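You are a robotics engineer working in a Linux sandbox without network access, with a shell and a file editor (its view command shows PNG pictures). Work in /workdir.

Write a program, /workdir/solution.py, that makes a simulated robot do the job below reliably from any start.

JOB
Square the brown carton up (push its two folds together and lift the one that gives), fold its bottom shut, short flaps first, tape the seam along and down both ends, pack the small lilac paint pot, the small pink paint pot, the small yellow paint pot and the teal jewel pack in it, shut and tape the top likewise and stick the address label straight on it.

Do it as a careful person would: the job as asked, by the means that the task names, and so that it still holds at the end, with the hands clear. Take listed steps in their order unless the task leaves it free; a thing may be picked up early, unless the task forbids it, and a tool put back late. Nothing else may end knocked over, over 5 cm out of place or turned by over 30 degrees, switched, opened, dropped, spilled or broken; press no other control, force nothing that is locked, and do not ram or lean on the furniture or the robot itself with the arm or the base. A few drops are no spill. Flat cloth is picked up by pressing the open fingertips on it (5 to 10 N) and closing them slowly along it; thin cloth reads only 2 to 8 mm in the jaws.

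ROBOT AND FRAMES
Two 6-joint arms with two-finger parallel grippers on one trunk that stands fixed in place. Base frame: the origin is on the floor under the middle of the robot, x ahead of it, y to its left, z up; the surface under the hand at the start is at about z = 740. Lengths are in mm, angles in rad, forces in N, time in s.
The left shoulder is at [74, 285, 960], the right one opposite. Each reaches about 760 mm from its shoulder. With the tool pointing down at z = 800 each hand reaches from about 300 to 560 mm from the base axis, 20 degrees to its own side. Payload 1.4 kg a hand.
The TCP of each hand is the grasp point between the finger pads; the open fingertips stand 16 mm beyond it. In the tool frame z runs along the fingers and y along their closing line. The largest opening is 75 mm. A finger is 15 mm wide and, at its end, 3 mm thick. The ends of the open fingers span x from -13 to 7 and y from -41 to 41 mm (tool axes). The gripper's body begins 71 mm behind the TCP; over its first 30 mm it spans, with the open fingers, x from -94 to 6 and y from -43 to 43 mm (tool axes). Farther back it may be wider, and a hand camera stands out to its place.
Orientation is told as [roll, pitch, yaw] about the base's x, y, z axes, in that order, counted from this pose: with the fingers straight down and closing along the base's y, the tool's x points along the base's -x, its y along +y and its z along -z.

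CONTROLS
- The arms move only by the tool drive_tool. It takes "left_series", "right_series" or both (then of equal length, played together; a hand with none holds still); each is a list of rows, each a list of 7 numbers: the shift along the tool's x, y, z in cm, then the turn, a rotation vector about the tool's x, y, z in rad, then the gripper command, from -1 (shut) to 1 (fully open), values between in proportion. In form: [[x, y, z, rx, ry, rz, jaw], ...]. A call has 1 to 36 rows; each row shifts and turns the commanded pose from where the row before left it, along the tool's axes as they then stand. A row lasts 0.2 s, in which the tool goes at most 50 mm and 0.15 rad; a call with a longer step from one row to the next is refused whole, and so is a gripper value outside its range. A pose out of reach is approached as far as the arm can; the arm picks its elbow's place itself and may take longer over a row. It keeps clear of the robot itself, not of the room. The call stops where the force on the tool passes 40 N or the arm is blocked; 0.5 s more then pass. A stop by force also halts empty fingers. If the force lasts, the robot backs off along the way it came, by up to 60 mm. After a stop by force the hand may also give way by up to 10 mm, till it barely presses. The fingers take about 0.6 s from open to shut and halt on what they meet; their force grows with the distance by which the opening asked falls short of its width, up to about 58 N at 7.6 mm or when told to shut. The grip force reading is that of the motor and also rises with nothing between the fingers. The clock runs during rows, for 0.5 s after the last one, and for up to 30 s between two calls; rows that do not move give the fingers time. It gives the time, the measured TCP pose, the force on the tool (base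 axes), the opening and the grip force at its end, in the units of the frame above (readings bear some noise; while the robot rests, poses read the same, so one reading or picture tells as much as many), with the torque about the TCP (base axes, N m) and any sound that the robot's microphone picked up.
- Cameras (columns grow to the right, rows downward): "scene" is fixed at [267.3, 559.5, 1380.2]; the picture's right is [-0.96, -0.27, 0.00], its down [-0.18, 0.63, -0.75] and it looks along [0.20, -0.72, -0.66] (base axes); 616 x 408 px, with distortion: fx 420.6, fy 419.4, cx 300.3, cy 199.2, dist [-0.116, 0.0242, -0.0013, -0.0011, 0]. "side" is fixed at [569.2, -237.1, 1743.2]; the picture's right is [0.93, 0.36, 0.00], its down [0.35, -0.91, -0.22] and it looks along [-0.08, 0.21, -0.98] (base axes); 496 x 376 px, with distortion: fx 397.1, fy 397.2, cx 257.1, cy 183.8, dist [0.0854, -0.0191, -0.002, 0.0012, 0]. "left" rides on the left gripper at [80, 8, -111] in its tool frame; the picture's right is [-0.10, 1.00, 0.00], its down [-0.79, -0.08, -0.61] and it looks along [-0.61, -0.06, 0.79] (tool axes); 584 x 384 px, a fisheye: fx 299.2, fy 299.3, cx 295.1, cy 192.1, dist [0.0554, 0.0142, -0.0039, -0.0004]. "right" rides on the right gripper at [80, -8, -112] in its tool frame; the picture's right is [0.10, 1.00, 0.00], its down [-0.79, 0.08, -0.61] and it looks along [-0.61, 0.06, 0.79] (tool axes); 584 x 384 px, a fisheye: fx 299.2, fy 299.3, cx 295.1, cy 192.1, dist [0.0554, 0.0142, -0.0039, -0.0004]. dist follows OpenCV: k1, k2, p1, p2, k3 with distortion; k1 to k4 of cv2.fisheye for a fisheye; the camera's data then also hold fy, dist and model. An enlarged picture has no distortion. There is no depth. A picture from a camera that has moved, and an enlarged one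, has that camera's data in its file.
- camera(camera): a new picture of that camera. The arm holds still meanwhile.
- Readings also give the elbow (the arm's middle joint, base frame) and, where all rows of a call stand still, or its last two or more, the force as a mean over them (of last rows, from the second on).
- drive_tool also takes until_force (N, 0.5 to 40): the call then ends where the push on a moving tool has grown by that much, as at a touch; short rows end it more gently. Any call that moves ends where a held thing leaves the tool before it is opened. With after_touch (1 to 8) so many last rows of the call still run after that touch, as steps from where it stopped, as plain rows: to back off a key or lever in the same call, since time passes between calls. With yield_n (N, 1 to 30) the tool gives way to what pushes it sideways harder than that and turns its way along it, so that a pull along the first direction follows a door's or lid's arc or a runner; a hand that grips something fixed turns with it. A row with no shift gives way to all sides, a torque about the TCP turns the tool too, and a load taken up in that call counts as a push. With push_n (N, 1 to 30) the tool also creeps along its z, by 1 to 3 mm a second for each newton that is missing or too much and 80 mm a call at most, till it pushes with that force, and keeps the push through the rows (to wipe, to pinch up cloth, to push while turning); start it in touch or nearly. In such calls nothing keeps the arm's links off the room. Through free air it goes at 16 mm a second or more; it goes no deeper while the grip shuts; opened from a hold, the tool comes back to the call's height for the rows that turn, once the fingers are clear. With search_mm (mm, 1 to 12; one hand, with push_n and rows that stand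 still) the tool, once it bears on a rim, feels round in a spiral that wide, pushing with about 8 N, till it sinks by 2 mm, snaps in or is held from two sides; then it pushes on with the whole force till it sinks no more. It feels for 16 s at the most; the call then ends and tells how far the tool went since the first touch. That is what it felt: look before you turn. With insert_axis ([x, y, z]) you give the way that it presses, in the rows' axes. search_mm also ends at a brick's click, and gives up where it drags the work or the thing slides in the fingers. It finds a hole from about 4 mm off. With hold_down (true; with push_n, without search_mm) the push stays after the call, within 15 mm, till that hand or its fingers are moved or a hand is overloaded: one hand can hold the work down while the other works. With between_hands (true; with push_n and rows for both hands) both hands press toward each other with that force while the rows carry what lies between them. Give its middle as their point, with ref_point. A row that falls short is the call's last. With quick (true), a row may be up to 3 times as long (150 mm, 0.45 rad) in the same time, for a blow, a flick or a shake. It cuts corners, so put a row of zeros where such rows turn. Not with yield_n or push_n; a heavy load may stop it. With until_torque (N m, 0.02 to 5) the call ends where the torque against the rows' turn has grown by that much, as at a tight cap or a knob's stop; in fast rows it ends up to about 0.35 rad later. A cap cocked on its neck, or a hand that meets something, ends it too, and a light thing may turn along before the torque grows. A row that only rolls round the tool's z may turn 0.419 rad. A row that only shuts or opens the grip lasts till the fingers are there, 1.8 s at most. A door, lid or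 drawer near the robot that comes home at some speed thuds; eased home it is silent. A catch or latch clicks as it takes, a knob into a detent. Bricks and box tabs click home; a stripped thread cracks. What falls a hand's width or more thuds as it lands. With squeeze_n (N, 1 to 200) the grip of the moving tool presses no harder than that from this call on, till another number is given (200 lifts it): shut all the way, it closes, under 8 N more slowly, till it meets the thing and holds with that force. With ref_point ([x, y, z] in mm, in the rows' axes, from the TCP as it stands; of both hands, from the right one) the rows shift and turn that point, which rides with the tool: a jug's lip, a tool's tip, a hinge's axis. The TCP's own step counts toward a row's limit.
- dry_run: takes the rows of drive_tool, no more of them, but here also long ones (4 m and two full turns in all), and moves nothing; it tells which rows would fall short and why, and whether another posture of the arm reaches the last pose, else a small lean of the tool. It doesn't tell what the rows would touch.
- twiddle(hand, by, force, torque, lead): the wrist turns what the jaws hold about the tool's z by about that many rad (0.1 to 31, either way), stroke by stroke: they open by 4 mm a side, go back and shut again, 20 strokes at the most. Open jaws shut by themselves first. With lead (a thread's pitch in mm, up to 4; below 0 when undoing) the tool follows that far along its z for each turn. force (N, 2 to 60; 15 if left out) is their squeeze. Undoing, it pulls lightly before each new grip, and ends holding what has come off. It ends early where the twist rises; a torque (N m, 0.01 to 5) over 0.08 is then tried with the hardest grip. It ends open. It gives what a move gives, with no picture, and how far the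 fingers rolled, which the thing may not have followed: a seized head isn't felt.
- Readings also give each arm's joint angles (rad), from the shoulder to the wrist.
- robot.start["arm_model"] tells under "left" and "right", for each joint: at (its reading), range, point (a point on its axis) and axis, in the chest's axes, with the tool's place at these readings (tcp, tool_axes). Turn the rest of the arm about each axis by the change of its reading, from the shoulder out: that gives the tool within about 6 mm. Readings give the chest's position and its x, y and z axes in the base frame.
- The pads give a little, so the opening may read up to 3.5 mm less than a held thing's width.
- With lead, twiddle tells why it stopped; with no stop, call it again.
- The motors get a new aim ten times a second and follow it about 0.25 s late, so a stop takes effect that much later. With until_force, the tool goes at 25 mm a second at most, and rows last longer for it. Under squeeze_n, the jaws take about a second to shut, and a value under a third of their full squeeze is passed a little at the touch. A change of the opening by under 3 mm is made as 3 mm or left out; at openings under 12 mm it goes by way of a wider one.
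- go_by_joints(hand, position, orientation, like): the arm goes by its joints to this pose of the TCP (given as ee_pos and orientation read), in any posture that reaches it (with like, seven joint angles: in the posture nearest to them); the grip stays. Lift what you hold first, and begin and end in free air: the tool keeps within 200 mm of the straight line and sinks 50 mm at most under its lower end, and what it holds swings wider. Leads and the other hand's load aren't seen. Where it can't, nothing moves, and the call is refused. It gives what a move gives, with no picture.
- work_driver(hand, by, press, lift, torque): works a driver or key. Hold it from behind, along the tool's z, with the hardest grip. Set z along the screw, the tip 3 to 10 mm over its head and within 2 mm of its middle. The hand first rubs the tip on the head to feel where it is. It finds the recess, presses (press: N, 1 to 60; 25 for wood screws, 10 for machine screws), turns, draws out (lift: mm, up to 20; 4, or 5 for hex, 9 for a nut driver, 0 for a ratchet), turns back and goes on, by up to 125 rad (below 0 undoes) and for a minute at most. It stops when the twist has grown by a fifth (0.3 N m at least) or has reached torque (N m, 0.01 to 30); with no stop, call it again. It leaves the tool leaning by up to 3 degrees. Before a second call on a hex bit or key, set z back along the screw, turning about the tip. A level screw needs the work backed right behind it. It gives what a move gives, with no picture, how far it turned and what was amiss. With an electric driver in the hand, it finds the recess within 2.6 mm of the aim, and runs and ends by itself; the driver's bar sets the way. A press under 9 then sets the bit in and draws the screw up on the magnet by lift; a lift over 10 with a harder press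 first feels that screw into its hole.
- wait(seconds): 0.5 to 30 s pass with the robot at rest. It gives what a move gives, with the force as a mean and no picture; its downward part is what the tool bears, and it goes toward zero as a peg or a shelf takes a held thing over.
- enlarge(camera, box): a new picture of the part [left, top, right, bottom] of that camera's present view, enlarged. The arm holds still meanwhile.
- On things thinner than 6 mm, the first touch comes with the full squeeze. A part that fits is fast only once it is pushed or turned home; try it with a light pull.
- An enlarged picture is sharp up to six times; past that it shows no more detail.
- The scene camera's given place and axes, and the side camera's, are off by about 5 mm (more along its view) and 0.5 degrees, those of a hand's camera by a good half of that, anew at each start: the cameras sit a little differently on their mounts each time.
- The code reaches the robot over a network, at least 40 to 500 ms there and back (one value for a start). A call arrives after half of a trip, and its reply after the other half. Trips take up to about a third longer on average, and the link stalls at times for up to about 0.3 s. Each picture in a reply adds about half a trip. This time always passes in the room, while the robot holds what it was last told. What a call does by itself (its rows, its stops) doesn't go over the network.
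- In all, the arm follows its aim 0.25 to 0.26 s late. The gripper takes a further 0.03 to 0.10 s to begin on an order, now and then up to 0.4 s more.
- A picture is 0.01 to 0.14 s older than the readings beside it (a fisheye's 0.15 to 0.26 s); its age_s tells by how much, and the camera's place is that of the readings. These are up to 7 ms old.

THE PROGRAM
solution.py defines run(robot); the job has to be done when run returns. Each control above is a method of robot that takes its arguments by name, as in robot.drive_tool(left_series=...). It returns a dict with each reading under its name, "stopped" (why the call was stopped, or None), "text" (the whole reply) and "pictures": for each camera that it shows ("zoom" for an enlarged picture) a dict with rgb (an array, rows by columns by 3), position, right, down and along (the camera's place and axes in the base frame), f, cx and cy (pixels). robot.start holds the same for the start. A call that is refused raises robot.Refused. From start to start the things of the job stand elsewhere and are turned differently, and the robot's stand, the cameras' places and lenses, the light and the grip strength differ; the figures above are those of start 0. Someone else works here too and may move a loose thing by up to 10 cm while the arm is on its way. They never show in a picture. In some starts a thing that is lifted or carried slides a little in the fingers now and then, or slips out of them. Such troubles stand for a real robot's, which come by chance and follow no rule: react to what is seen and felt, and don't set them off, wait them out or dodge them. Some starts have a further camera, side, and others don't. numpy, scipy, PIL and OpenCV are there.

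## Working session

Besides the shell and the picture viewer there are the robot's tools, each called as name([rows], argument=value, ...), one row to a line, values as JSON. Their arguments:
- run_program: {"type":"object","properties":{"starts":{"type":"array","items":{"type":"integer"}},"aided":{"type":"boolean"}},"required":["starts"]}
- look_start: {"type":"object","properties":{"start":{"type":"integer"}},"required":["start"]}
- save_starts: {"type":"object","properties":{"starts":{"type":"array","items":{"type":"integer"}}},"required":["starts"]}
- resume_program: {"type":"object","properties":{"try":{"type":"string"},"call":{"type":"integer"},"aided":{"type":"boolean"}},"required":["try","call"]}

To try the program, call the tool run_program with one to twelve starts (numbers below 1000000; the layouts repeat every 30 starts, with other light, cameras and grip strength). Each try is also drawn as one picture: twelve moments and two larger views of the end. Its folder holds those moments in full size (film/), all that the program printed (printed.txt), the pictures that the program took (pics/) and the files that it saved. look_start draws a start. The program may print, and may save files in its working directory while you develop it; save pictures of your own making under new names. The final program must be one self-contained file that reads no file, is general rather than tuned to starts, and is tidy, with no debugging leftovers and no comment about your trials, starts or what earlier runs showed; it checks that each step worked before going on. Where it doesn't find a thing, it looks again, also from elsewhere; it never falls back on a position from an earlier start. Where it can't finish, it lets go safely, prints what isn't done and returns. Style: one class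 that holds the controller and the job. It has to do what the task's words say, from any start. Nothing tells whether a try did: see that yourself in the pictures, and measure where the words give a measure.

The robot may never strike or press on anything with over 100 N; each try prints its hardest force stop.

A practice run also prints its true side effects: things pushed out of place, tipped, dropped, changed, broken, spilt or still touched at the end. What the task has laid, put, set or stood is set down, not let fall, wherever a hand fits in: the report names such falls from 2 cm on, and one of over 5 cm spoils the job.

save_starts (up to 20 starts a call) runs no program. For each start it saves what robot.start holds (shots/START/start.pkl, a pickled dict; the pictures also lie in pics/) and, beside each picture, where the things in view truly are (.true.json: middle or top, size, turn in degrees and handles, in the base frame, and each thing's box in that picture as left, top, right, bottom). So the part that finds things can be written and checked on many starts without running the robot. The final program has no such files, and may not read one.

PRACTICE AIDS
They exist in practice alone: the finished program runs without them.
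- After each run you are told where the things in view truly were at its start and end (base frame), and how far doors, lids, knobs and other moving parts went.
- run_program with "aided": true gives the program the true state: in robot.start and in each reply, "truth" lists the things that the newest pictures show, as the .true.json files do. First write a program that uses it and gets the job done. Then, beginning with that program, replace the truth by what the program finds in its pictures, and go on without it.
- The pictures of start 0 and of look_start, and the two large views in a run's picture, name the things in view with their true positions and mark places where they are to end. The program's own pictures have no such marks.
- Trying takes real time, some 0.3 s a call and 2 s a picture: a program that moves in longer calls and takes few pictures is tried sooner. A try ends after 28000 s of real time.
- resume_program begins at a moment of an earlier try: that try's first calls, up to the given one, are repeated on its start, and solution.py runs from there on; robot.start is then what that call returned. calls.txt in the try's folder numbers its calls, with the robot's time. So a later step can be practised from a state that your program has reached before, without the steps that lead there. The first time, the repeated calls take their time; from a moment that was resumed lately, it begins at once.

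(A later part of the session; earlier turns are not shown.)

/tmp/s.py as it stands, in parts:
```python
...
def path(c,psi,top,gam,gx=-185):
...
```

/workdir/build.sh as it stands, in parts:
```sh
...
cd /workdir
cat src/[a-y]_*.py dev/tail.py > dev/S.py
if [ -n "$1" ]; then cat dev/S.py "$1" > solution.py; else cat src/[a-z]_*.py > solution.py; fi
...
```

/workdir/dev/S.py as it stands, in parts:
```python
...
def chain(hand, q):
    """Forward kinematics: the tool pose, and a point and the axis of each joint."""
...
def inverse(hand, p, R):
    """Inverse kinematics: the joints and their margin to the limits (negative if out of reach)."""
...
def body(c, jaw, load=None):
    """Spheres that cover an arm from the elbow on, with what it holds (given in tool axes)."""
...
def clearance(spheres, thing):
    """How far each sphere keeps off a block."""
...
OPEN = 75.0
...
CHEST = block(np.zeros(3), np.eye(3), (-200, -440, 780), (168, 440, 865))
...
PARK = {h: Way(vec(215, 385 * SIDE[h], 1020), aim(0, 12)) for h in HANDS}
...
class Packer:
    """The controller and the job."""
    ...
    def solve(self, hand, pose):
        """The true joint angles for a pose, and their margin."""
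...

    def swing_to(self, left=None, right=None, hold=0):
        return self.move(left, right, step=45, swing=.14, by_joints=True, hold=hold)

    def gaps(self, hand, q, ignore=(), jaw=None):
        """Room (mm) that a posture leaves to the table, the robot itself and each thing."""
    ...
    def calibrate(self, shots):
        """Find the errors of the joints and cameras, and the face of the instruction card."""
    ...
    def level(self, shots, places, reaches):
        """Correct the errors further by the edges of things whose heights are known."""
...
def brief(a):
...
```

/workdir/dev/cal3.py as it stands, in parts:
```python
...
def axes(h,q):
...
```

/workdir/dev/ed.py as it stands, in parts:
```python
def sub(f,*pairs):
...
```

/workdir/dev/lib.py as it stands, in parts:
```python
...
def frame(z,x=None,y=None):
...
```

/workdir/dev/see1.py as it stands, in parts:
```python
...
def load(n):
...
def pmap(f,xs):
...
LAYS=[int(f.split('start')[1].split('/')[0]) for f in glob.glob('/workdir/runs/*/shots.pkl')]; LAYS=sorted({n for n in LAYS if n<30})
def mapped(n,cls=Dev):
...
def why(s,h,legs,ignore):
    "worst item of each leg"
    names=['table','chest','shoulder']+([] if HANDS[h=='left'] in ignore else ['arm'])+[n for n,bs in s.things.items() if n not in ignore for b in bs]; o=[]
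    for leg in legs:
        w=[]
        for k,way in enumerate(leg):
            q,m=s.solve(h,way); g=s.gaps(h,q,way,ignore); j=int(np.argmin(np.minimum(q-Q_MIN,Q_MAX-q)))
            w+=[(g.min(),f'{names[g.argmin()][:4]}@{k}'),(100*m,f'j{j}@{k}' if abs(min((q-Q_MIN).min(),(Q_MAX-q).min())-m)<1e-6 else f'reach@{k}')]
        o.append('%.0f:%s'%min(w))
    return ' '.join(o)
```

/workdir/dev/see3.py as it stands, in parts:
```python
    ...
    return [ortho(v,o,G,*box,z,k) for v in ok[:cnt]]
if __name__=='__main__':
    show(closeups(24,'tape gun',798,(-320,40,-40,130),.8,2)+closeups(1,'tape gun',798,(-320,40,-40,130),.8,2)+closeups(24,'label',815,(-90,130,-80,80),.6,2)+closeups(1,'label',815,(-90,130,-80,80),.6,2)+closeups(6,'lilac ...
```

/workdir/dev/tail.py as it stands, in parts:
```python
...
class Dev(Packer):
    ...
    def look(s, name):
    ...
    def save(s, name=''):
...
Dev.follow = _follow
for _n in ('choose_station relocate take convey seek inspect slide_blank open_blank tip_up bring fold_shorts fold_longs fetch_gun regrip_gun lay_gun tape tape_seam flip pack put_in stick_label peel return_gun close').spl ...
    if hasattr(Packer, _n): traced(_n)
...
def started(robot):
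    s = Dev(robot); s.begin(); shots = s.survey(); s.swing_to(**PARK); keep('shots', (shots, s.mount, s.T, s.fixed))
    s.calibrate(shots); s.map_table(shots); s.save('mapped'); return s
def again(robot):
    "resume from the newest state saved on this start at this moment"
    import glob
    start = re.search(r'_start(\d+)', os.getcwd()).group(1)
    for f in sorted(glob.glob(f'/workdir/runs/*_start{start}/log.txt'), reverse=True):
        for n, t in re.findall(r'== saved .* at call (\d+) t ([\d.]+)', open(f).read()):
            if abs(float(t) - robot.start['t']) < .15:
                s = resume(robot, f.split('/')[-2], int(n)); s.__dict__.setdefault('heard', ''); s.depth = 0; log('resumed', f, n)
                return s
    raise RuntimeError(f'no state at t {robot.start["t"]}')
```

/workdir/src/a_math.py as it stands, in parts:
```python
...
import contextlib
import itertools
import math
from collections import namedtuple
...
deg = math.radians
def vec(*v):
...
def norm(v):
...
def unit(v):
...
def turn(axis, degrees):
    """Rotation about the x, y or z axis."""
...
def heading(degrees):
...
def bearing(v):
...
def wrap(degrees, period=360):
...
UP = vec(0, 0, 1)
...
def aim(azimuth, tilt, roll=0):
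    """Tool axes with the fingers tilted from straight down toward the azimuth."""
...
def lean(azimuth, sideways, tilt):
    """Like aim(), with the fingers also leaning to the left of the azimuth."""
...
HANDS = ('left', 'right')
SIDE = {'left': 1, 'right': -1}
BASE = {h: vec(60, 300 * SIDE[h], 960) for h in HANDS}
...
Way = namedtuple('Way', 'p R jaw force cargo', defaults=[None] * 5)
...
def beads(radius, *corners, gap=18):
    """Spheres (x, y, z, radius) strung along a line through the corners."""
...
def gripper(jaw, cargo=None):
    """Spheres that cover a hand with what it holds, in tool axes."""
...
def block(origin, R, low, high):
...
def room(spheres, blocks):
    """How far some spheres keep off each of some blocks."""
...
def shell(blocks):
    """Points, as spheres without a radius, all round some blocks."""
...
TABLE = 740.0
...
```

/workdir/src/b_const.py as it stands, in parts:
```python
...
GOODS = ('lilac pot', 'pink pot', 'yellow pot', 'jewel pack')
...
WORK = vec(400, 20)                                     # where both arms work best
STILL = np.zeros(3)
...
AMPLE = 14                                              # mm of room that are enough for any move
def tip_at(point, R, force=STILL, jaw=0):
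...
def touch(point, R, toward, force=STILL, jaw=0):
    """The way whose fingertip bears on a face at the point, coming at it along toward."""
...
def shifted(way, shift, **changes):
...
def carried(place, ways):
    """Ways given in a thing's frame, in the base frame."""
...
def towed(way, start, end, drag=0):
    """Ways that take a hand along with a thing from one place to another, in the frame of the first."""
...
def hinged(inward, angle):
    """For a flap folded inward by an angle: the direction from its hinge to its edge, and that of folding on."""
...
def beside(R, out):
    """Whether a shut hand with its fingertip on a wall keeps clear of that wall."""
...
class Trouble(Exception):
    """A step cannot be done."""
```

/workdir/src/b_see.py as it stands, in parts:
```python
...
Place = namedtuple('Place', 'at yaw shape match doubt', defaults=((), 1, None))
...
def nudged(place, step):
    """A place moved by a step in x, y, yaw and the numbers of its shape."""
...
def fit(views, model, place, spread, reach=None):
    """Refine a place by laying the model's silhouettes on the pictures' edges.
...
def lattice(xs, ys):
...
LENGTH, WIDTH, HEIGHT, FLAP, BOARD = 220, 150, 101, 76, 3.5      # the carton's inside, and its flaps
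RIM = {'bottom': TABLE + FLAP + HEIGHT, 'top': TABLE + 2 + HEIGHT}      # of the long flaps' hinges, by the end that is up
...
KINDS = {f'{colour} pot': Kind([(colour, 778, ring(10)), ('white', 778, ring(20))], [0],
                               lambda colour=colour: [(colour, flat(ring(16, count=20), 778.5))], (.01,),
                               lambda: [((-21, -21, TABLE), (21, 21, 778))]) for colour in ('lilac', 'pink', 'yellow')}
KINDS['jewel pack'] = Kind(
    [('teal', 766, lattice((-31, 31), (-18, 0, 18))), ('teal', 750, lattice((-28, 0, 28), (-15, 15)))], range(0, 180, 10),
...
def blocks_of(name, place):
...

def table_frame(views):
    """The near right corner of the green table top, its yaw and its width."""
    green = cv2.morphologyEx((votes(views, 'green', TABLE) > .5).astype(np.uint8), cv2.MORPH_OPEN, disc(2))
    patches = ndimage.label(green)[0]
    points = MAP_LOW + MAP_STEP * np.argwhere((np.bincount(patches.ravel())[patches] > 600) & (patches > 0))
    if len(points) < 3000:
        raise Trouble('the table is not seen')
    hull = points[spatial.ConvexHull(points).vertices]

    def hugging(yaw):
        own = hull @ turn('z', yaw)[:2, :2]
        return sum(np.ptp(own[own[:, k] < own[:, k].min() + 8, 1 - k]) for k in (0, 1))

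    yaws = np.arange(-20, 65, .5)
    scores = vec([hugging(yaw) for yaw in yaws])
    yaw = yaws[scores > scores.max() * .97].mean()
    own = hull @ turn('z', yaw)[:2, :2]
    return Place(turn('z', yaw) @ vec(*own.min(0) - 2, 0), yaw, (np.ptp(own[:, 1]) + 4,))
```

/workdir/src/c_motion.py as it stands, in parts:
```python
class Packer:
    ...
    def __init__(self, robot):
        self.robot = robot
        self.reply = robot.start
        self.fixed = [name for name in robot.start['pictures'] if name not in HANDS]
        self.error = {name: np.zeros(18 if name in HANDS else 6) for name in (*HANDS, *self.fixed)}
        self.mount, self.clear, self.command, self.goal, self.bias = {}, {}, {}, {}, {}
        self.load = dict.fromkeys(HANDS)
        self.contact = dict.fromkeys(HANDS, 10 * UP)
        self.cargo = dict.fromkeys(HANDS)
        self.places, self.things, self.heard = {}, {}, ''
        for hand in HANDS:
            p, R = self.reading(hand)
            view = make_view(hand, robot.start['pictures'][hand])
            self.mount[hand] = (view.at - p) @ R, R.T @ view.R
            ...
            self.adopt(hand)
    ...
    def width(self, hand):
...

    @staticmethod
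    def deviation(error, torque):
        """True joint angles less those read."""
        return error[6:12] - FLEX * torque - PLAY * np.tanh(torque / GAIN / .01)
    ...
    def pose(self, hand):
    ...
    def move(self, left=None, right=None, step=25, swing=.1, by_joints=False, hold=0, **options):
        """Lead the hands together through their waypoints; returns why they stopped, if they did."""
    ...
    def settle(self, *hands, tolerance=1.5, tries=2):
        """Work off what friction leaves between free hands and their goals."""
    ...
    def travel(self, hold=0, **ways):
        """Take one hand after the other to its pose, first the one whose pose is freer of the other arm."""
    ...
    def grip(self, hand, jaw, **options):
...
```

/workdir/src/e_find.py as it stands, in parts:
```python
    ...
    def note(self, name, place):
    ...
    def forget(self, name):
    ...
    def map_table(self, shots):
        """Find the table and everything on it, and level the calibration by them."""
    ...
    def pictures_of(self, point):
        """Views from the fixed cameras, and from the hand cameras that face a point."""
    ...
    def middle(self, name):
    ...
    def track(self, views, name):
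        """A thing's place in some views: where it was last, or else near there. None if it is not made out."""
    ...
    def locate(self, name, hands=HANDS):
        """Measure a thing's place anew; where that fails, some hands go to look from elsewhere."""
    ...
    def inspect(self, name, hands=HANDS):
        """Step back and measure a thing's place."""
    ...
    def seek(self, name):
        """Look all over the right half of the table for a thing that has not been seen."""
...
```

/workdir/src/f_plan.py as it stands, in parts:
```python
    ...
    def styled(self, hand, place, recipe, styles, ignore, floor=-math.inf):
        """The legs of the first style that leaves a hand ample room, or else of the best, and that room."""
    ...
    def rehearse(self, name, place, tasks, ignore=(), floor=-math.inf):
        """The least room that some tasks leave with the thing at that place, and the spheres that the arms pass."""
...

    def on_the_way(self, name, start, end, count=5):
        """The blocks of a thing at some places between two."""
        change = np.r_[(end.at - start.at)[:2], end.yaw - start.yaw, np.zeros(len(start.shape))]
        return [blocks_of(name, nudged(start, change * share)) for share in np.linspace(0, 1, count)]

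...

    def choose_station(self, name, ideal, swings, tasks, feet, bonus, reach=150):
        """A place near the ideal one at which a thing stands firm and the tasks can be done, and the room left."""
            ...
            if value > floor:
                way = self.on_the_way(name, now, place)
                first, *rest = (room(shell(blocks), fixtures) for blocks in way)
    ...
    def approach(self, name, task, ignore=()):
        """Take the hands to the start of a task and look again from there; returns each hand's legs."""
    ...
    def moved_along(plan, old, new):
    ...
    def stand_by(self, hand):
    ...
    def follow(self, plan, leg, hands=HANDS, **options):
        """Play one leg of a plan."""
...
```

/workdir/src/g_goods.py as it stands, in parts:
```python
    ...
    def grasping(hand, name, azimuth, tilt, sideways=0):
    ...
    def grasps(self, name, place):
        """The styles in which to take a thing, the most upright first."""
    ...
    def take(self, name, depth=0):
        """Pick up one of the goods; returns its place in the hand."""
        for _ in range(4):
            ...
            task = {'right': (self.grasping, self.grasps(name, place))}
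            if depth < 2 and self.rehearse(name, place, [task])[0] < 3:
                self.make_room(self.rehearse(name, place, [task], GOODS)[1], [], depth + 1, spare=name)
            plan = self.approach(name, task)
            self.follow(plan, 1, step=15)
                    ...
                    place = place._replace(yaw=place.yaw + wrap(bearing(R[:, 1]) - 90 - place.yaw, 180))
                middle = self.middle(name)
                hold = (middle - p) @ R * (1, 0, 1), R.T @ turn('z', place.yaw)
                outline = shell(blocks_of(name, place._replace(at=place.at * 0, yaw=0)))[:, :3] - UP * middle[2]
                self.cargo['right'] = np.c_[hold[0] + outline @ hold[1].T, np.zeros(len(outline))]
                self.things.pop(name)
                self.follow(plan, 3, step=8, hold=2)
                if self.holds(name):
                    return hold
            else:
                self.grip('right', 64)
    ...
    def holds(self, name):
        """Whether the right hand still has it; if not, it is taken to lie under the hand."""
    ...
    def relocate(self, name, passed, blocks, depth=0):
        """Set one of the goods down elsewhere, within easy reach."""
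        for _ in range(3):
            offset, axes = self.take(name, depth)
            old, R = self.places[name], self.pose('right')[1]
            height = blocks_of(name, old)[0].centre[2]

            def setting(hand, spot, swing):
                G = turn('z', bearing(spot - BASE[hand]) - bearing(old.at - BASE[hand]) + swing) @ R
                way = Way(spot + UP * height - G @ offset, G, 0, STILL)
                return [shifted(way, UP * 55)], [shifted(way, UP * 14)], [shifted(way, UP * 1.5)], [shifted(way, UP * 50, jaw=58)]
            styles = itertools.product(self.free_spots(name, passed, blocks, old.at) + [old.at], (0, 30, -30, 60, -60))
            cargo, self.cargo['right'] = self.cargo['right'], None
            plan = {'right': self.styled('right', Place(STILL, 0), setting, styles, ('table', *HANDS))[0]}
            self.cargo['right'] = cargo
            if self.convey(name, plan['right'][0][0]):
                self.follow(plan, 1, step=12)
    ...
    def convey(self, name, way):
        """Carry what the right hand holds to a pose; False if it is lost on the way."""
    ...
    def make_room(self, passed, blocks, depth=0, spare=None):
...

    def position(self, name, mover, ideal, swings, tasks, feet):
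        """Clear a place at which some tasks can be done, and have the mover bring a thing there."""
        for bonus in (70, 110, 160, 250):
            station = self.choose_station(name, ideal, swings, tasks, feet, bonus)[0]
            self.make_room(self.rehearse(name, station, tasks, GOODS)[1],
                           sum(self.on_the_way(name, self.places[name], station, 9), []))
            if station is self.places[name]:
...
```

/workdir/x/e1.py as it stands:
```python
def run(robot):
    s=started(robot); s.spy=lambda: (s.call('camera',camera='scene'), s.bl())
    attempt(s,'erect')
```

```bash
cd /workdir; cat > src/i_fold.py <<'E'
    # ------------------------------------------------------------ moving the carton and folding its flaps

    @staticmethod
    def pinches(out, ahead):
        """Tool axes for a fingertip on a wall that faces out, the handiest first."""
        styles = itertools.product(range(-60, 61, 20), (0, 25, -25, 45, -45, 55, -55, 65, -65), range(-15, 76, 15))
        styles = sorted(styles, key=lambda style: abs(style[0]) + abs(style[1]) + abs(style[2] - 30))
        return [R for swing, sideways, tilt in styles for R in [lean(ahead + swing, sideways, tilt)] if beside(R, out)]

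    def bring(self, station):
        """Pinch the carton between a fingertip of each hand and slide it to its place, in stages if it turns far."""
        def sliding(hand, out, R):
            way = touch(out * (113.5, 78.5, 0) + UP * min(now.shape[0] - 28, 840), R, -out, -4.5 * out)
            ways, away = towed(way, self.places['carton'], end, .4 + .2 * len(self.packed)), turn('z', end.yaw - now.yaw) @ out
            return ([shifted(way, 45 * out + 15 * UP, force=STILL)], [shifted(way, 12 * out, force=STILL)], [way], ways,
                    [shifted(ways[-1], gap * away, force=STILL) for gap in (0, 40)])

        def task(wall):
            outs = {h: SIDE[h] * heading(wall) for h in HANDS}
            return {h: (sliding, [(out, R) for R in self.pinches(out, bearing((now.at + end.at) / 2 - BASE[h]) - yaw)])
                    for h, out in outs.items()}

        for stages in range(1 + int(abs(station.yaw - self.places['carton'].yaw) / 42), 0, -1):
            now = self.places['carton']
            end = now._replace(at=now.at + (station.at - now.at) / stages, yaw=now.yaw + (station.yaw - now.yaw) / stages)
            yaw = (now.yaw + end.yaw) / 2
            tasks = [task(wall) for wall in sorted((0, 90, 180), key=lambda wall: abs(wall + yaw - 90))[:2]]
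            best = max(tasks, key=lambda task: min(AMPLE, self.rehearse('carton', now, [task], GOODS)[0]))
            self.clear_for('carton', best)
            plan = self.approach('carton', best)
            self.follow(plan, 1, step=15)
            self.settle(*HANDS, tries=1)
            self.follow(plan, 2, step=4, hold=2)
            self.follow(plan, 3, step=9, swing=.05, hold=2)
            self.follow(plan, 4, step=12)
            self.note('carton', end)
            self.locate('carton')

    def set_up(self, yaw, swings, tasks, at=WORK, overhang=15, sweep=0):
        """Have the carton stand where some tasks can be done."""
        feet = np.c_[lattice((overhang - 114, 114 - overhang), (overhang - 79, 79 - overhang)), np.zeros(4)]
        self.position('carton', self.bring, Place(vec(*at, 0), yaw), swings, tasks, feet, sweep)

    def expect(self, short, long):
        place = self.places['carton']
        self.note('carton', place._replace(shape=(*place.shape[:2], long, short, long, short)))

    def tucking(self, hand, swing):
        """A fingertip takes a short flap over and on down, so that it springs back no higher than level."""
        side, rim = SIDE[hand], self.places['carton'].shape[0]

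        def push(angle, force=0, gap=0):
            out, on = hinged(vec(-side, 0, 0), angle)
            R = aim(90 + 90 * side + swing, np.interp(angle, (90, 120, 150), (50, 32, 15)))
            return touch(vec(111.8 * side, 0, rim - 4) + 60 * out - (2 + gap) * on, R, on, force * on)

        return ([shifted(push(0, gap=40), 15 * UP)], [push(0, gap=10)],
                [push(a, min(5, 2 + a / 8)) for a in (0, 20, 45, 70, 90, 105, 120, 135, 150)],
                [push(a) for a in (135, 120, 105, 90, 60)] + [shifted(push(0, gap=25), 30 * UP)])

    def fold_shorts(self):
        task = {h: (self.tucking, [(-swing * SIDE[h],) for swing in (0, -5, -10)]) for h in HANDS}
        self.set_up(90, (0, -5, 5, -10, 10, 15), [task])
        for _ in range(3):
            plan = self.approach('carton', task)
            self.follow(plan, 1, step=15)
            self.settle(*HANDS, tries=1)
            self.follow(plan, 2, step=8, hold=10)
            behind = max((self.goal[h].p - self.pose(h)[0]) @ unit(plan[h][2][-1].force) for h in HANDS)
            self.follow(plan, 3, step=14)
            self.expect(90, 0)
            self.locate('carton')
            if behind < 8:
                return
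        raise Trouble('the short flaps do not go down')

    def edging(self, hand, azimuth):
        """Level fingers bear on a long flap's edge and draw it over."""
        side, rim = SIDE[hand], self.places['carton'].shape[0]

        def edge(angle):
            out, on = hinged(vec(0, -side, 0), angle)
            R = aim(azimuth, np.interp(angle, (0, 50, 90), (92, 86, 78)))
            point = vec(15 * side, 77 * side, rim) + FLAP * out - on * 1.7 * min(angle / 30, 1)
            return Way(point - R @ vec(7, 0, 3), R, 0, on * 7.5 * min(1, angle / 8) - out * np.interp(angle, (0, 20, 70), (11, 9, 0)))

        first, last = edge(0), edge(90)
        return ([shifted(first, 48 * UP, force=STILL)], [shifted(first, 9 * UP, force=STILL)], [first],
                [edge(a) for a in (8, 16, 26, 38, 50, 62, 76, 90)],
                [shifted(last, shift, force=STILL) for shift in (20 * UP, 75 * UP, vec(0, 70 * side, 95))])

    def fold_longs(self, later, sweep):
        """Crease both long flaps shut together; they spring back about half way. False if they jam."""
        task = {h: (self.edging, [(azimuth,) for azimuth in azimuths])
                for h, azimuths in zip(HANDS, ((-90, -78, -102, -66), (66, 53, 78)))}
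        self.set_up(25, range(-12, 25, 6), [task, *later], sweep=sweep)
        for _ in range(2):
            plan = self.approach('carton', task)
            self.follow(plan, 1, step=15, hold=1)
            self.settle(*HANDS)
            self.follow(plan, 2, hold=1)
            self.follow(plan, 3, step=6, hold=10)
            self.follow(plan, 4, step=14)
            self.expect(90, 47)
            views, place = self.pictures_of(self.middle('carton')), self.places['carton']
            starts = [place._replace(shape=(*place.shape[:2], right, 90, left, 90)) for right in (47, 5) for left in (47, 5)]
            self.note('carton', max((fit(views, standing_carton, start, (6, *KINDS['carton'].spread)) for start in starts),
                                    key=lambda place: place.match))
            if min(self.inspect('carton').shape[2::2]) > 30:
                return True
        return False

E
cat > src/j_tape.py <<'E'
    # ------------------------------------------------------------ the tape gun
    # It lies with its handle toward the robot, but tapes only when held with the hand turned half round.
    # So it is first swung round on the table, to a rest where the hand can take it either way.

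    @staticmethod
    def gripping(hand, azimuth, tilt):
        way = Way(HANDLE + vec(min(tilt, 0) * 1.5, 0, 0), aim(azimuth, tilt), 55, STILL)
        return [shifted(way, 75 * UP)], [shifted(way, 35 * UP)], [way]

    def hold_gun(self, p, R):
        """Note the left hand's pose in the frame of the gun that it holds."""
        self.gun_grip = p, R
        self.load['left'] = 4.3, (vec(-127, 33, 765) - p) @ R
        self.contact['left'] = (ROLLER - p) @ R
        self.cargo['left'] = gun_cargo(p, R)

    def holds_gun(self):
        """Whether the left hand still has it; if not, the hand makes way and the gun is looked for."""
        if 18 < self.width('left') < 27:
            return True
        self.drop_gun(self.gun_under_hand())
        self.inspect('tape gun', ['left'])
        return False

    def gun_under_hand(self):
        (p, R), (grip, axes) = self.pose('left'), self.gun_grip
        yaw = bearing(R @ axes[0])
        return Place((p - turn('z', yaw) @ grip) * (1, 1, 0), yaw)

    def drop_gun(self, place):
        self.load['left'], self.cargo['left'], self.contact['left'] = None, None, 10 * UP
        self.gun_grip = HANDLE, aim(180, 0)
        self.move(left=Way(force=STILL), hold=1)
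        self.grip('left', 55)
        self.note('tape gun', place)
        self.move(left=shifted(self.goal['left'], 75 * UP), step=15)

    def grasp_gun(self, recipe, styles):
        """Take the gun by its handle and lift it a little; False if it does not come."""
        plan = self.approach('tape gun', {'left': (recipe, styles)})
        self.follow(plan, 1, step=15)
        self.settle('left')
        self.follow(plan, 2, step=6)
        self.settle('left', tries=1)
        self.grip('left', 0, squeeze_n=200)
        place, (p, R) = self.forget('tape gun'), self.pose('left')
        G, planned = turn('z', place.yaw), plan['left'][2][0]
        self.hold_gun(((p - place.at) @ G) * (1, 0, 1) + HANDLE * (0, 1, 0), G.T @ planned.R)
        if 18 < self.width('left') < 27:
            self.move(left=shifted(self.goal['left'], 22 * UP), step=6, hold=2)
        return self.holds_gun()

    def lay_gun(self, place):
        way = carried(place, [Way(*self.gun_grip, 0, STILL)])[0]
        if norm(self.goal['left'].p - way.p) > 30:
            self.travel(left=shifted(way, 60 * UP))
        if self.holds_gun():
            self.move(left=[shifted(way, 22 * UP), shifted(way, 4 * UP)], step=8)
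            self.settle('left', tries=1)
            self.goal['left'] = way
            self.drop_gun(place)

    def swing_gun(self, station):
        def carrying(hand, *style):
            legs = self.gripping(hand, *style)
            return (*legs, towed(legs[2][0], self.places['tape gun'], station))

        start = self.places['tape gun']
        if self.grasp_gun(carrying, [(0, tilt) for tilt in GUN_TILTS]):
            way = Way(self.gun_grip[0] + 22 * UP, self.gun_grip[1], 0, STILL)
            pivot = HANDLE * (1, 1, 0)
            ends = [place.at + turn('z', place.yaw) @ pivot for place in (start, station)]
            for share in (.5, 1):
                yaw = start.yaw + (station.yaw - start.yaw) * share
                at = ends[0] + (ends[1] - ends[0]) * share - turn('z', yaw) @ pivot
                self.move(left=carried(Place(at, yaw), [way]), step=14, swing=.07)
                if not self.holds_gun():
                    return
            self.lay_gun(station)
            self.locate('tape gun', ['left'])

    def fetch_gun(self):
        """Take the gun with the hand turned half round."""
        either = [{'left': (self.gripping, styles)} for styles in ([(180, 0)], [(0, tilt) for tilt in GUN_TILTS])]
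        feet = vec([(-230, 33, 0), (-105, 90, 0), (-105, 20, 0), (-45, 20, 0)])
        yaw = 70 + self.table.yaw / 3
        ideal = Place(vec(310, 290 + self.table.yaw, 0) - turn('z', yaw) @ HANDLE * (1, 1, 0), yaw)
        for _ in range(4):
            self.position('tape gun', self.swing_gun, ideal, range(-24, 17, 8), either, feet)
            self.gun_rest = self.places['tape gun']
            if self.grasp_gun(self.gripping, [(180, 0)]):
                return
        raise Trouble('the tape gun does not come up')

    def return_gun(self):
        """Put the gun back as it lay at first."""
        for _ in range(4):
            now = self.inspect('tape gun', ['left'])
            if norm(now.at - self.gun_home.at) < 20 and abs(now.yaw - self.gun_home.yaw) < 8:
                return
            self.swing_gun(self.gun_home)
        raise Trouble('the tape gun is not back in its place')

    def feel_gun(self):
        """Measure how the gun sits in the hand."""
        (p, R), (grip, axes) = self.pose('left'), self.gun_grip
        views = [view._replace(at=grip + axes @ R.T @ (view.at - p), R=axes @ R.T @ view.R)
                 for view in map(self.look, ('left', *self.fixed))]
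        place = max((fit(views, held_gun, Place(STILL, 0, (pitch, 0)), (3, .5, 3, 3), 8) for pitch in (0, -8, 8, 16, 24)),
                    key=lambda place: place.match)
        if place.match > .45:
            swung = turn('z', place.yaw) @ turn('y', place.shape[0])
            origin = place.at + turn('z', place.yaw) @ (HANDLE + place.shape[1] * UP) - swung @ HANDLE
            self.hold_gun((grip - origin) @ swung, swung.T @ axes)

    # ------------------------------------------------------------ taping

    def rolling(self, hand):
        """The gun's roller goes up the near wall, along the seam and down the far wall, where the blade cuts."""
        top, (grip, axes) = self.places['carton'].shape[0] + 1.7, self.gun_grip
        cargo = gun_cargo(grip, axes)

        def roller(x, z, tilt, ahead=0, down=0):
            G = turn('y', tilt) @ vec([0, -1, 0], [0, 0, 1], [-1, 0, 0])
            return Way(vec(x, 0, top + z) + G @ (grip - ROLLER), G @ axes, 0, vec(ahead, 0, -down), cargo)

        bend = [heading(angle)[:2] for angle in (0, 30, 60, 90)]
        return ([roller(-160, 75, 0)], [roller(-150, 21, 0), roller(-140, -57, 0)], [roller(-126, -57, 0, 4)],
                [roller(-114 - 12 * c, 12 * s, 10 * s, 4 * c, 6 * s) for c, s in bend] + [roller(-65, 12, 10, 1, 10), roller(-45, 12, 10, 1, 12)],
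                [roller(95, 12, 10, 1, 12)],
                [roller(105, 12, 55, 1, 4)] + [roller(113 + 12 * s, 12 * c, 55, -3 * s, 3 * c) for c, s in bend] + [roller(125, -57, 58, -3.5)],
                [roller(x, -57, tilt, -3.5) for x, tilt in ((125, 45), (127, 35), (132, 25))],
                [roller(135, -57, 30), roller(160, -44, 35), roller(150, 41, 25)])

    def barring(self, hand, azimuth):
        """The shut right fingers lie across both long flaps: first ahead of the roller, then behind it."""
        top, R = self.places['carton'].shape[0] + 1.7, aim(azimuth, 84)

        def bar(x, angle, force=0, lift=0, back=0):
            across = (90 - FLAP * math.sin(deg(angle))) / math.sin(deg(azimuth)) - back
            point = vec(x, 0, top + FLAP * math.cos(deg(angle)) + lift) + across * heading(azimuth)
            return Way(point - R @ vec(7, 0, 16), R, 0, -force * UP)

        def leave(x):
            return [bar(x, 90), bar(x, 90, lift=20), bar(x, 90, lift=45, back=90)]

        return ([bar(40, 45, lift=55)], [bar(40, 45, lift=18)], [bar(40, a, np.interp(a, (45, 90), (3, 18))) for a in (45, 58, 68, 78, 90)],
                leave(40), [bar(-45, 90, lift=45, back=90), bar(-45, 90, lift=22), bar(-45, 90, 15)], leave(-45))

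    def taping(self):
        return {'left': (self.rolling, [()]), 'right': (self.barring, [(73,), (65,), (57,), (81,)])}

    def tape_seam(self):
        """One run of the gun; False if the tape did not take on the near wall."""
        self.travel(hold=4, left=carried(self.places['carton'], self.rolling('left')[0])[0])
        if not self.holds_gun():
            return False
        self.feel_gun()
        plan, place = self.approach('carton', self.taping()), self.places['carton']
        gun, bar = (functools.partial(self.follow, hands=[h]) for h in HANDS)
        bar(plan, 1, step=15)
        self.settle('right', tries=1)
        bar(plan, 2, step=7, hold=4)
        self.note('carton', place._replace(shape=(place.shape[0], 90, 90, 90, 90, 90)))
        now = self.track(self.pictures_of(self.middle('carton')), 'carton')
        if now:
            plan = self.moved_along(plan, place, self.note('carton', now))
        self.heard = ''
        gun(plan, 1, step=18)
        self.settle('left')
        gun(plan, 2, step=5, hold=3)
        gun(plan, 3, step=5)
        if 'rip' not in self.heard:
            self.move(left=shifted(self.goal['left'], 70 * UP, force=STILL))
            bar(plan, 3, step=15)
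            self.expect(90, 47)
            return False
        bar(plan, 3, step=15)
        gun(plan, 4, step=8)
        bar(plan, 4, step=12, hold=1)
        gun(plan, 5, step=6, hold=1)
        for _ in range(3):
            gun(plan, 6, step=5, hold=2)
            if 'snap' in self.heard:
                break
            plan['left'][6] = [way._replace(force=way.force * 1.4) for way in plan['left'][6]]
        else:
            raise Trouble('the tape is not cut')
        gun(plan, 7, step=10)
        bar(plan, 5, step=15)
        return True

    def tape(self):
        for _ in range(4):
            if self.cargo['left'] is None:
                self.set_up(25, range(-12, 25, 6), [self.taping()])
                self.fetch_gun()
            if self.tape_seam():
                self.stand_by('right')
                self.lay_gun(self.gun_rest)
                if min(self.inspect('carton').shape[2::2]) > 75:
                    return
                raise Trouble('the taped flaps have come up again')
        raise Trouble('the tape does not take')

    def close(self, later, sweep=0):
        """Fold and tape the end that is up, at a place that also suits the task that follows."""
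        for _ in range(2):
            self.fold_shorts()
            if self.fold_longs([self.taping(), later], sweep):
                return self.tape()
        raise Trouble('the long flaps do not fold')

E
cat > src/k_pack.py <<'E'
    # ------------------------------------------------------------ turning over and packing

    @staticmethod
    def flipping(hand, R):
        """Pinched near its near end, the carton swings down, is set on its far edge and rolls on onto its taped bottom."""
        out = vec(0, SIDE[hand], 0)

        def pinch(x, z, spin=0, gap=0, force=5.5):
            return touch(vec(x, 0, z) + out * (78.5 + gap), turn('y', spin) @ R, -out, -force * out)

        arc = [(-15 + 220 * s, TABLE + 220 * c, 10) for c, s, _ in map(heading, (10, 20, 30, 38))]
        return ([pinch(-85, 838, 0, 35, 0)], [pinch(-85, 826, 0, 12, 0)], [pinch(-85, 826)],
                [pinch(-70, 880, -5), pinch(-40, 935, -15), pinch(-15, 972, -25), pinch(-15, 972, 10)],
                [pinch(*point) for point in (*arc, (125, 880, 10), (125, 838, 10))], [pinch(125, 838, 10, 0, 0), pinch(125, 845, 10, 40, 0)])

    def turning(self):
        return {h: (self.flipping, [(R,) for R in self.pinches(vec(0, SIDE[h], 0), bearing(vec(*WORK, 0) - BASE[h]) - 25)])
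                for h in HANDS}

    def flip(self):
        for _ in range(3):
            self.set_up(25, range(-24, 25, 6), [self.turning()], sweep=50)
            plan, place = self.approach('carton', self.turning()), self.places['carton']
            self.follow(plan, 1, step=12)
            self.settle(*HANDS)
            self.follow(plan, 2, step=4, hold=2)
            self.follow(plan, 3, step=7, swing=.05, hold=3)
            if norm(self.pose('left')[0] - self.pose('right')[0]) < norm(self.goal['left'].p - self.goal['right'].p) - 18:
                self.move(**{h: shifted(self.goal[h], 40 * SIDE[h] * heading(place.yaw + 90), force=STILL) for h in HANDS})
                self.inspect('carton')
                continue
            self.follow(plan, 4, step=6, swing=.05, hold=3)
            self.follow(plan, 5, step=10)
            self.note('carton', Place(place.at + 38 * heading(place.yaw), place.yaw, (RIM['top'], 90, 0, 0, 0, 0)))
            now = self.inspect('carton')
            if (now.at - place.at) @ heading(place.yaw) < 125:
                return
            self.note('carton', now._replace(shape=place.shape))
        raise Trouble('the carton does not turn over')

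    @staticmethod
    def lowering(hand, name, hold, R):
        """The hand leans inside the carton so that what it holds comes down in its quarter of the floor."""
        foot, cargo = hold
        way = Way(vec(*SLOTS[name], FLOOR + 3 - ((cargo[:, :3] - foot) @ R[2]).min()) - R @ foot, R, 0, STILL, cargo)
        over = Way(way.p * (.5, .3, 0) + UP * 968, turn('y', -18) @ R if R[0, 2] < .15 else R, 0, STILL, cargo)
        ajar = way._replace(jaw=56, cargo=cargo[:0])
        halfway = shifted(way, 85 * UP - way.p * (0, .3, 0))
        return ([over], [halfway, shifted(way, 45 * UP)], [way],
                [shifted(ajar, 40 * UP), *(w._replace(jaw=56, cargo=ajar.cargo) for w in (halfway, over))])

    def packing(self, name, hold):
        """The task of setting one of the goods in the carton; its styles are sorted by the room that they leave."""
        walls_ = [block(STILL, turn('z', angle), (half, -115, TABLE), (half + 4, 115, RIM['top'] + FLAP))
                  for angle, half in ((0, 110), (180, 110), (90, 75), (-90, 75))]
        foot, cargo = hold
        upright, rated = unit(cargo[:, :3].mean(0) - foot), []
        for azimuth, sideways, tilt in itertools.product((0, -10, 10), (12, 17, 22), range(-12, 25, 3)):
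            R = lean(azimuth, sideways * np.sign(SLOTS[name][1]), tilt)
            way = self.lowering('right', name, hold, R)[2][0]
            spheres = gripper(56)
            gap = room(np.c_[way.p + spheres[:, :3] @ R.T, spheres[:, 3]], walls_).min()
            slant = math.degrees(math.acos((R @ upright)[2]))
            rated.append((min(gap, 10) - max(slant - 20, 0) / 2 - abs(azimuth) / (3 if name == 'jewel pack' else 10), R))
        rated.sort(key=lambda pair: -pair[0])
        return {'right': (self.lowering, [(name, hold, R) for value, R in rated[:16] if value > rated[0][0] - 5])}

    def put_in(self, name):
        for _ in range(4):
            if name not in self.places:
                self.seek(name)
            upright = [style for style in self.grasps(name, self.places[name]) if style[2] <= 24]
            if self.rehearse(name, self.places[name], [{'right': (self.grasping, upright)}], GOODS)[0] < 5:
                self.relocate(name, np.zeros((0, 4)), [])
            self.take(name)
            task = self.packing(name, self.hold)
            first = self.styled('right', self.places['carton'], *task['right'], ('carton', 'table', *HANDS))[0][0][0]
            if not self.convey(name, first):
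                continue
            plan = self.approach('carton', task)
            if not self.holds(name):
                continue
            self.follow(plan, 1, step=12)
            self.settle('right')
            self.follow(plan, 2, step=6)
            self.settle('right', tries=1)
            self.grip('right', 56)
            self.cargo['right'] = None
            self.follow(plan, 3, step=14, hold=4)
            carton = self.places['carton']
            self.places[name] = Place(carton.at + turn('z', carton.yaw) @ vec(*SLOTS[name], FLOOR - TABLE), carton.yaw)
            self.packed[name] = fit([self.look('right')], KINDS[name].model, self.forget(name), (8, 10), 16)
            return
        raise Trouble(f'the {name} does not get into the carton')

    def pack(self):
        tasks = [self.packing(name, hold_of(name, Place(STILL, 0), self.grasping('right', name, 0, 12)[2][0])) for name in GOODS]
        for k, name in enumerate(GOODS):
            self.set_up(50, range(-30, 31, 10), tasks[k:], (380, -40), overhang=35)
            self.put_in(name)

E
cat > src/l_label.py <<'E'
    # ------------------------------------------------------------ the label

    @staticmethod
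    def peeling(hand, azimuth, tilt):
        """The fingers, one over the other, take the end that stands off the feeder and draw the label up."""
        def tips(x, z, jaw):
            return tip_at(vec(x - 41, 0, 815 + z), aim(azimuth, tilt, -90), jaw=jaw)

        return ([tips(-45, 15, 30)], [tips(-26, 0, 30)], [tips(0, 0, 30)],
                [tips(x, z, 0) for x, z in ((3, 20), (8, 45), (14, 75), (14, 125))])

    def sticking(self, hand, azimuth, tilt):
        """The label's free end touches the top first; a left fingertip wipes it down toward the right fingers."""
        def held(x, z, jaw=0):
            return tip_at(vec(x, -32, RIM['top'] + 1.7 + z), aim(azimuth, tilt, -90), jaw=jaw)

        def wiper(x, z=0, force=0):
            return tip_at(vec(x, -32, RIM['top'] + 3.7 + z), aim(azimuth, tilt), -force * UP)

        if hand == 'left':
            return [wiper(40, 150)], [wiper(40, 40), wiper(40, 8), wiper(40, 0, 6), wiper(5, 0, 6)], [wiper(-45, 0, 6)], [wiper(-45), wiper(-45, 60)]
        return ([held(-10, 125)], [held(-10, 72), held(-22, 52), held(-33, 28), held(-40, 6)],
                [held(-40, 12, 14)] * 4 + [held(-75, 16, 14), held(-120, 50, 14)])

    def labelling(self, azimuth=0):
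        return {'left': (self.sticking, [(swing, tilt) for swing in (-90, -115, -70) for tilt in (65, 50, 35)]),
                'right': (self.sticking, [(azimuth, 55)])}

    def peel(self):
        """Take the label off its feeder; returns the hand's azimuth, counted from the label's length."""
        task = {'right': (self.peeling, [(azimuth, tilt) for azimuth in (0, -12, 12, -24, 24) for tilt in (65, 55, 75)])}
        self.clear_for('label', task)
        for _ in range(3):
            plan, place = self.approach('label', task), self.places['label']
            self.follow(plan, 1, step=8)
            self.settle('right')
            self.follow(plan, 2, step=6)
            self.settle('right')
            self.grip('right', 0, squeeze_n=200)
            azimuth = wrap(bearing(self.pose('right')[1][:, 2]) - place.yaw)
            self.follow(plan, 3, step=5, hold=4)
            if fit([self.look(name) for name in self.fixed], KINDS['label'].model, place, (1, 1)).match < .3:
                self.cargo['right'] = np.vstack([beads(4, (x, 0, 16), (x, y, z)) for x in (-38, 38) for y, z in ((0, 115), (-80, 75))])
                return azimuth
        raise Trouble('the label does not come off its feeder')

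    def stick_label(self):
        self.set_up(25, range(-24, 25, 6), [self.labelling()])
        task = self.labelling(self.peel())
        plan = self.approach('carton', {'right': task['right']})
        plan['left'] = self.styled('left', self.places['carton'], *task['left'], ('carton', *HANDS))[0]
        self.settle('right')
        self.follow(plan, 1, ['right'], step=5, hold=1)
        self.cargo['right'] = None
        self.travel(left=plan['left'][0][0])
        self.follow(plan, 1, ['left'], step=7, hold=1)
        self.follow(plan, 2, ['right'], step=5)
        self.follow(plan, 2, ['left'], step=6, hold=2)
        self.follow(plan, 3, ['left'], step=12)
        carton = self.inspect('carton')
        wanted = Place(carton.at + turn('z', carton.yaw) @ vec(0, -32, RIM['top'] + 2 - 815.5), carton.yaw)
        stuck = fit(self.pictures_of(self.middle('carton')), KINDS['label'].model, wanted, (12, 6))
        if stuck.match < .3 or abs(stuck.yaw - carton.yaw) > 10:
            raise Trouble('the label does not lie straight on the carton')

E
cat > /tmp/e.py <<'E'
import sys; sys.path.insert(0,'dev')
from ed import sub
sub('src/a_math.py',("import itertools\n","import functools\nimport itertools\n"))
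sub('src/c_motion.py',("self.places, self.things, self.heard = {}, {}, ''","self.places, self.things, self.packed, self.heard = {}, {}, {}, ''\n        self.gun_grip = HANDLE, aim(180, 0)"))
sub('src/b_see.py',
('''def table_frame(''','''HANDLE, ROLLER = vec(-197, 33, 765), vec(0, 0, 769)      # in the frame of the lying gun
GUN_TILTS = 5, 15, 25, -5, 35, -15
FLOOR = TABLE + 2 * BOARD + .5
# Where the goods go: clear of the ends, which the short flaps sweep when they are creased.
SLOTS = dict(zip(GOODS, ((-23, 36), (-23, -36), (26, 36), (36, -36))))


def held_gun(pitch, rise):
    return [(colour, (faces - HANDLE) @ turn('y', pitch).T + HANDLE + rise * UP) for colour, faces in KINDS['tape gun'].model()]


def cargo_of(name, place, pose):
    """Points all round a thing, in the axes of the tool that holds it."""
    points = shell(blocks_of(name, place))
    return np.c_[(points[:, :3] - pose[0]) @ pose[1], points[:, 3]]


def gun_cargo(p, R):
    return cargo_of('tape gun', Place(STILL, 0), (p, R))


def hold_of(name, place, pose):
    """The middle of a thing's foot and points all round it, in the axes of the tool that holds it."""
    return (place.at + TABLE * UP - pose[0]) @ pose[1], cargo_of(name, place, pose)


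def table_frame('''))
sub('src/g_goods.py',
('''        """Pick up one of the goods; returns its place in the hand."""''','''        """Pick up one of the goods; returns its axes in the hand's."""'''),
('''            if depth < 2 and self.rehearse(name, place, [task])[0] < 3:
                self.make_room(self.rehearse(name, place, [task], GOODS)[1], [], depth + 1, spare=name)
''','''            if depth < 2:
                self.clear_for(name, task, depth + 1)
'''),
('''                middle = self.middle(name)
                hold = (middle - p) @ R * (1, 0, 1), R.T @ turn('z', place.yaw)
                outline = shell(blocks_of(name, place._replace(at=place.at * 0, yaw=0)))[:, :3] - UP * middle[2]
                self.cargo['right'] = np.c_[hold[0] + outline @ hold[1].T, np.zeros(len(outline))]
                self.things.pop(name)
''','''                place = place._replace(at=place.at - R[:, 1] * (1, 1, 0) * ((self.middle(name) - p) @ R[:, 1]))
                self.hold = hold_of(name, place, (p, R))
                self.cargo['right'] = self.hold[1]
                self.things.pop(name)
'''),
("                    return hold\n","                    return R.T @ turn('z', place.yaw)\n"),
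('''            offset, axes = self.take(name, depth)
            old, R = self.places[name], self.pose('right')[1]
            height = blocks_of(name, old)[0].centre[2]
''','''            axes = self.take(name, depth)
            old, R, offset = self.places[name], self.pose('right')[1], self.hold[0]
'''),
("way = Way(spot + UP * height - G @ offset, G, 0, STILL)","way = Way(spot + UP * TABLE - G @ offset, G, 0, STILL, np.zeros((0, 4)))"),
('''            cargo, self.cargo['right'] = self.cargo['right'], None
''',''),
('''            self.cargo['right'] = cargo
''',''),
('''    def position(self, name, mover, ideal, swings, tasks, feet):
''','''    def clear_for(self, name, task, depth=0):
        if self.rehearse(name, self.places[name], [task])[0] < 3:
            self.make_room(self.rehearse(name, self.places[name], [task], GOODS)[1], [], depth, spare=name)

    def position(self, name, mover, ideal, swings, tasks, feet, sweep=0):
'''),
("station = self.choose_station(name, ideal, swings, tasks, feet, bonus)[0]","station = self.choose_station(name, ideal, swings, tasks, feet, sweep, bonus)[0]"),
("sum(self.on_the_way(name, self.places[name], station, 9), []))","sum(self.on_the_way(name, self.places[name], station, sweep, 9), []))"))
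sub('src/f_plan.py',
('''    def on_the_way(self, name, start, end, count=5):
        """The blocks of a thing at some places between two."""''','''    @staticmethod
    def on_the_way(name, start, end, sweep, count=5):
        """The blocks of a thing at some places between two; at the last it also sweeps so far ahead."""'''),
("        return [blocks_of(name, nudged(start, change * share)) for share in np.linspace(0, 1, count)]",
"""        way = [blocks_of(name, nudged(start, change * share)) for share in np.linspace(0, 1, count)]
        return way[:-1] + [way[-1] + blocks_of(name, end._replace(at=end.at + sweep * heading(end.yaw))) * (sweep > 0)]"""),
("def choose_station(self, name, ideal, swings, tasks, feet, bonus, reach=150):","def choose_station(self, name, ideal, swings, tasks, feet, sweep, bonus, reach=150):"),
("way = self.on_the_way(name, now, place)","way = self.on_the_way(name, now, place, sweep)"))
sub('dev/tail.py',("slide_blank open_blank tip_up bring","slide_blank open_blank tip_up swing_gun grasp_gun bring"),
("s.__dict__.setdefault('heard', '');","[s.__dict__.setdefault(k, v) for k, v in dict(heard='', packed={}, gun_grip=(HANDLE, aim(180, 0)), gun_home=s.places.get('tape gun')).items()];"),
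("s.calibrate(shots); s.map_table(shots); s.save('mapped')","s.calibrate(shots); s.map_table(shots); s.gun_home = s.places['tape gun']; s.save('mapped')"))
E
python3 /tmp/e.py; ./build.sh x/e1.py; cat dev/mock.py | head -50
```

```text
"""python3 dev/mock.py [q-left q-right from solution.MOCKPOSE] : ideal robot, reach check only"""
import sys,os,runpy,pickle,traceback,numpy as np
os.makedirs('/tmp/mock',exist_ok=True); os.chdir('/tmp/mock'); open('log.txt','w')
G=runpy.run_path('/workdir/solution.py'); G=G['run'].__globals__; Dev,H,Way=G['Dev'],G['HANDS'],G['Way']
class Robot:
    start=pickle.load(open('/workdir/shots/%s/start.pkl'%G.get('MOCKSTART',24),'rb')); t=0
    def __getattr__(m,n): return lambda **k: dict(m.start,text='',stopped=None,t=m.t,pictures=dict(m.start['pictures'],zoom=m.start['pictures']['scene']))
R=Robot(); low={}
def play(s,plans,**k):
    for h,p in plans.items():
        s.command[h],s.goal[h],s.bias[h]=p[-1]; m=min(s.solve(h,w)[1] for _,w,_ in p)
        if m<.03: print('low margin',h,round(m,2),[f.lineno for f in traceback.extract_stack() if 'solution' in f.filename][:-2],min((s.solve(h,w) for _,w,_ in p),key=lambda x:x[1])[0].round(2).tolist())
    R.t+=.2*len(p)+.8
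Dev.play=play; Dev.pose=lambda s,h: s.goal[h][:2] if s.goal[h].p is not None else G.get('MOCKPOSE',G['PARK'])[h][:2]; Dev.save=lambda s,n='':None; Dev.width=lambda s,h: max(s.goal[h].jaw,G.get('MOCKWIDTH',21.8))
_T=G['Dev'].restore
def restore(s,*a): _T(s,*a); s.T.setdefault('red tape gun',dict(centre=[400,330,769],yaw=5)); s.T.update(G.get('MOCKT',{}))
Dev.restore=restore
try: G['run'](R)
except Exception as e: print([(f.lineno,f.line[:60]) for f in traceback.extract_tb(e.__traceback__) if 'solution' in f.filename],repr(e))
print('sim time',round(R.t))
```

```bash
cd /workdir; cat > dev/ideal.py <<'E'
"""python3 ../dev/ideal.py [layouts] [-v] : the whole job with an ideal robot; reports reach and clearance problems"""
from see1 import *
import see1, io
def _fit(views,model,place,spread,reach=None):
    f=sys._getframe(1).f_code.co_name
    return place._replace(match=0 if f=='peel' else 1-.01*(len(place.shape)==6 and (place.shape[2]==5)+(place.shape[4]==5))-(len(place.shape)==2 and place.shape[0]!=0)*.1)
import S as SS
SS.fit=_fit
class Ideal(Dev):
    verbose=None; t=0
    def call(s,control,**k):
        s.t+=k.get('seconds',.3); s.reply=dict(s.reply,t=s.t); return s.reply
    def pose(s,h): return s.goal[h][:2]
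    def width(s,h): return s.goal[h].jaw or (21.8 if h=='left' else 43)
    def look(s,n): return None
    def track(s,v,name): return s.places[name]._replace(doubt=None)
    def settle(s,*h,**k): s.t+=1.2
    def save(s,name=''): pass
    def play(s,plans,**k):
        st=[f.name for f in traceback.extract_stack() if f.filename.endswith('S.py') and f.name not in('move','g','_follow','follow','swing_to','attempt')]
        leg=[f.frame.f_locals['leg'] for f in __import__('inspect').stack(0) if f.function=='_follow']
        free='travel' in st or 'convey' in st; worst={}
        for steps in zip(*plans.values()):
            for h,(c,w,b) in zip(plans,steps): s.command[h],s.goal[h],s.bias[h]=c,w,b
            for h,(c,w,b) in zip(plans,steps):
                q,m=s.solve(h,w); names=['table','chest','shoulder','arm']+[n for n,bs in s.things.items() for _ in bs]; g=s.gaps(h,q,Way(),() if free else ('table',))
                qc=inverse(h,*c)[0]; cb=body(chain(h,qc),w.jaw); o=HANDS[h=='left']; ob=body(chain(o,inverse(o,*s.command[o])[0]),s.goal[o].jaw)
                for n,v in list(zip(names,g))+[('margin',100*m+2),('cmdchest',clearance(cb,CHEST).min()+8),('cmdarm',(spatial.distance.cdist(cb[:,:3],ob[:,:3])-cb[:,3:]-ob[:,3]).min())]:
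                    if v<0 and (free or n not in (s.working,'blank','carton') and not(n=='table' and s.cargo[h] is not None)) and v<worst.get((h,n),0): worst[h,n]=v
        worst={k:v for k,v in worst.items() if v<-3 or k[1] in('margin','cmdarm','cmdchest')}
        if worst: s.out.append(f'  ! {"/".join(st[-2:])} {leg} '+' '.join(f'{h[0]}:{n}{v:.0f}' for (h,n),v in worst.items()))
        s.t+=.2*len(next(iter(plans.values())))+.8; s.heard+='rip snap'; s.reply=dict(s.reply,t=s.t)
    def approach(s,name,*a,**k): s.working=name; return super().approach(name,*a,**k)
    def choose_station(s,name,*a,**k):
        t=time.process_time(); r=Packer.choose_station(s,name,*a,**k); f=[x.name for x in traceback.extract_stack() if x.name not in('g','position','set_up','choose_station')][-1]
        if r[0] is not s.places[name] or r[1]<8 or time.process_time()-t>4: s.out.append(f'{f} {brief(r[0])} {r[1]:.0f}'+('' if r[0] is not s.places[name] else ' stay')+(f' cpu{time.process_time()-t:.0f}' if time.process_time()-t>4 else ''))
        return r
    def relocate(s,name,*a): s.out.append('reloc '+name.split()[0]); return super().relocate(name,*a)
STEPS=[('erect',),('close_bottom',),('flip',),('pack',),('close_top',),('stick_label',),('return_gun',)]
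def setup(n):
    s,_=mapped(n,Ideal); s.out=[]; s.working=None; s.packed={}; s.heard=''; s.gun_grip=HANDLE,aim(180,0); s.gun_home=s.places['tape gun']
    for h in HANDS: s.goal[h]=PARK[h]._replace(jaw=OPEN,force=STILL); s.command[h]=PARK[h][:2]
    s.close_bottom=lambda:s.close(s.turning(),50); s.close_top=lambda:s.close(s.labelling())
    return s
def job(n):
    s=setup(n); t0=time.process_time()
    for step in STEPS:
        try: getattr(s,step[0])(*step[1:])
        except Exception as e:
            s.out.append(f'FAILED {step[0]} {e!r} '+str([(f.name,f.lineno) for f in traceback.extract_tb(e.__traceback__) if f.name!='g'][-4:])); break
    return f'== {n}: sim {s.t:.0f} cpu {time.process_time()-t0:.0f}: '+'; '.join(k for k,_ in itertools.groupby(s.out)).replace(';   !','\n   !')
if __name__=='__main__':
    ns=[int(a) for a in sys.argv[1:] if a.isdigit()] or LAYS
    for r in pmap(job,ns): print(r)
E
cd v; export OMP_NUM_THREADS=1 OPENBLAS_NUM_THREADS=1; time python3 ../dev/ideal.py 24 7
```

```text
== 24: sim 325 cpu 5: fold_shorts (400 20 90°) 14; fold_longs (400 20 25°) 14; fetch_gun (408 465 70°) 14
   ! position/swing_gun [] l:room-3; FAILED close_bottom AttributeError("'NoneType' object has no attribute '_replace'") [('close', 1901), ('tape', 1888), ('tape_seam', 1848), ('feel_gun', 1797)]
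== 7: sim 345 cpu 6: erect (375 56 95°) 14; fold_shorts (400 20 90°) 14; fold_longs (400 20 25°) 14
   ! close/fold_longs [4] l:cmdarm-0 r:cmdarm-0; fetch_gun (408 414 70°) 14; FAILED close_bottom AttributeError("'NoneType' object has no attribute '_replace'") [('close', 1901), ('tape', 1888), ('tape_seam', 1848), ('feel_gun', 1797)]
real	0m7.386s
user	0m11.726s
sys	0m0.177s
```

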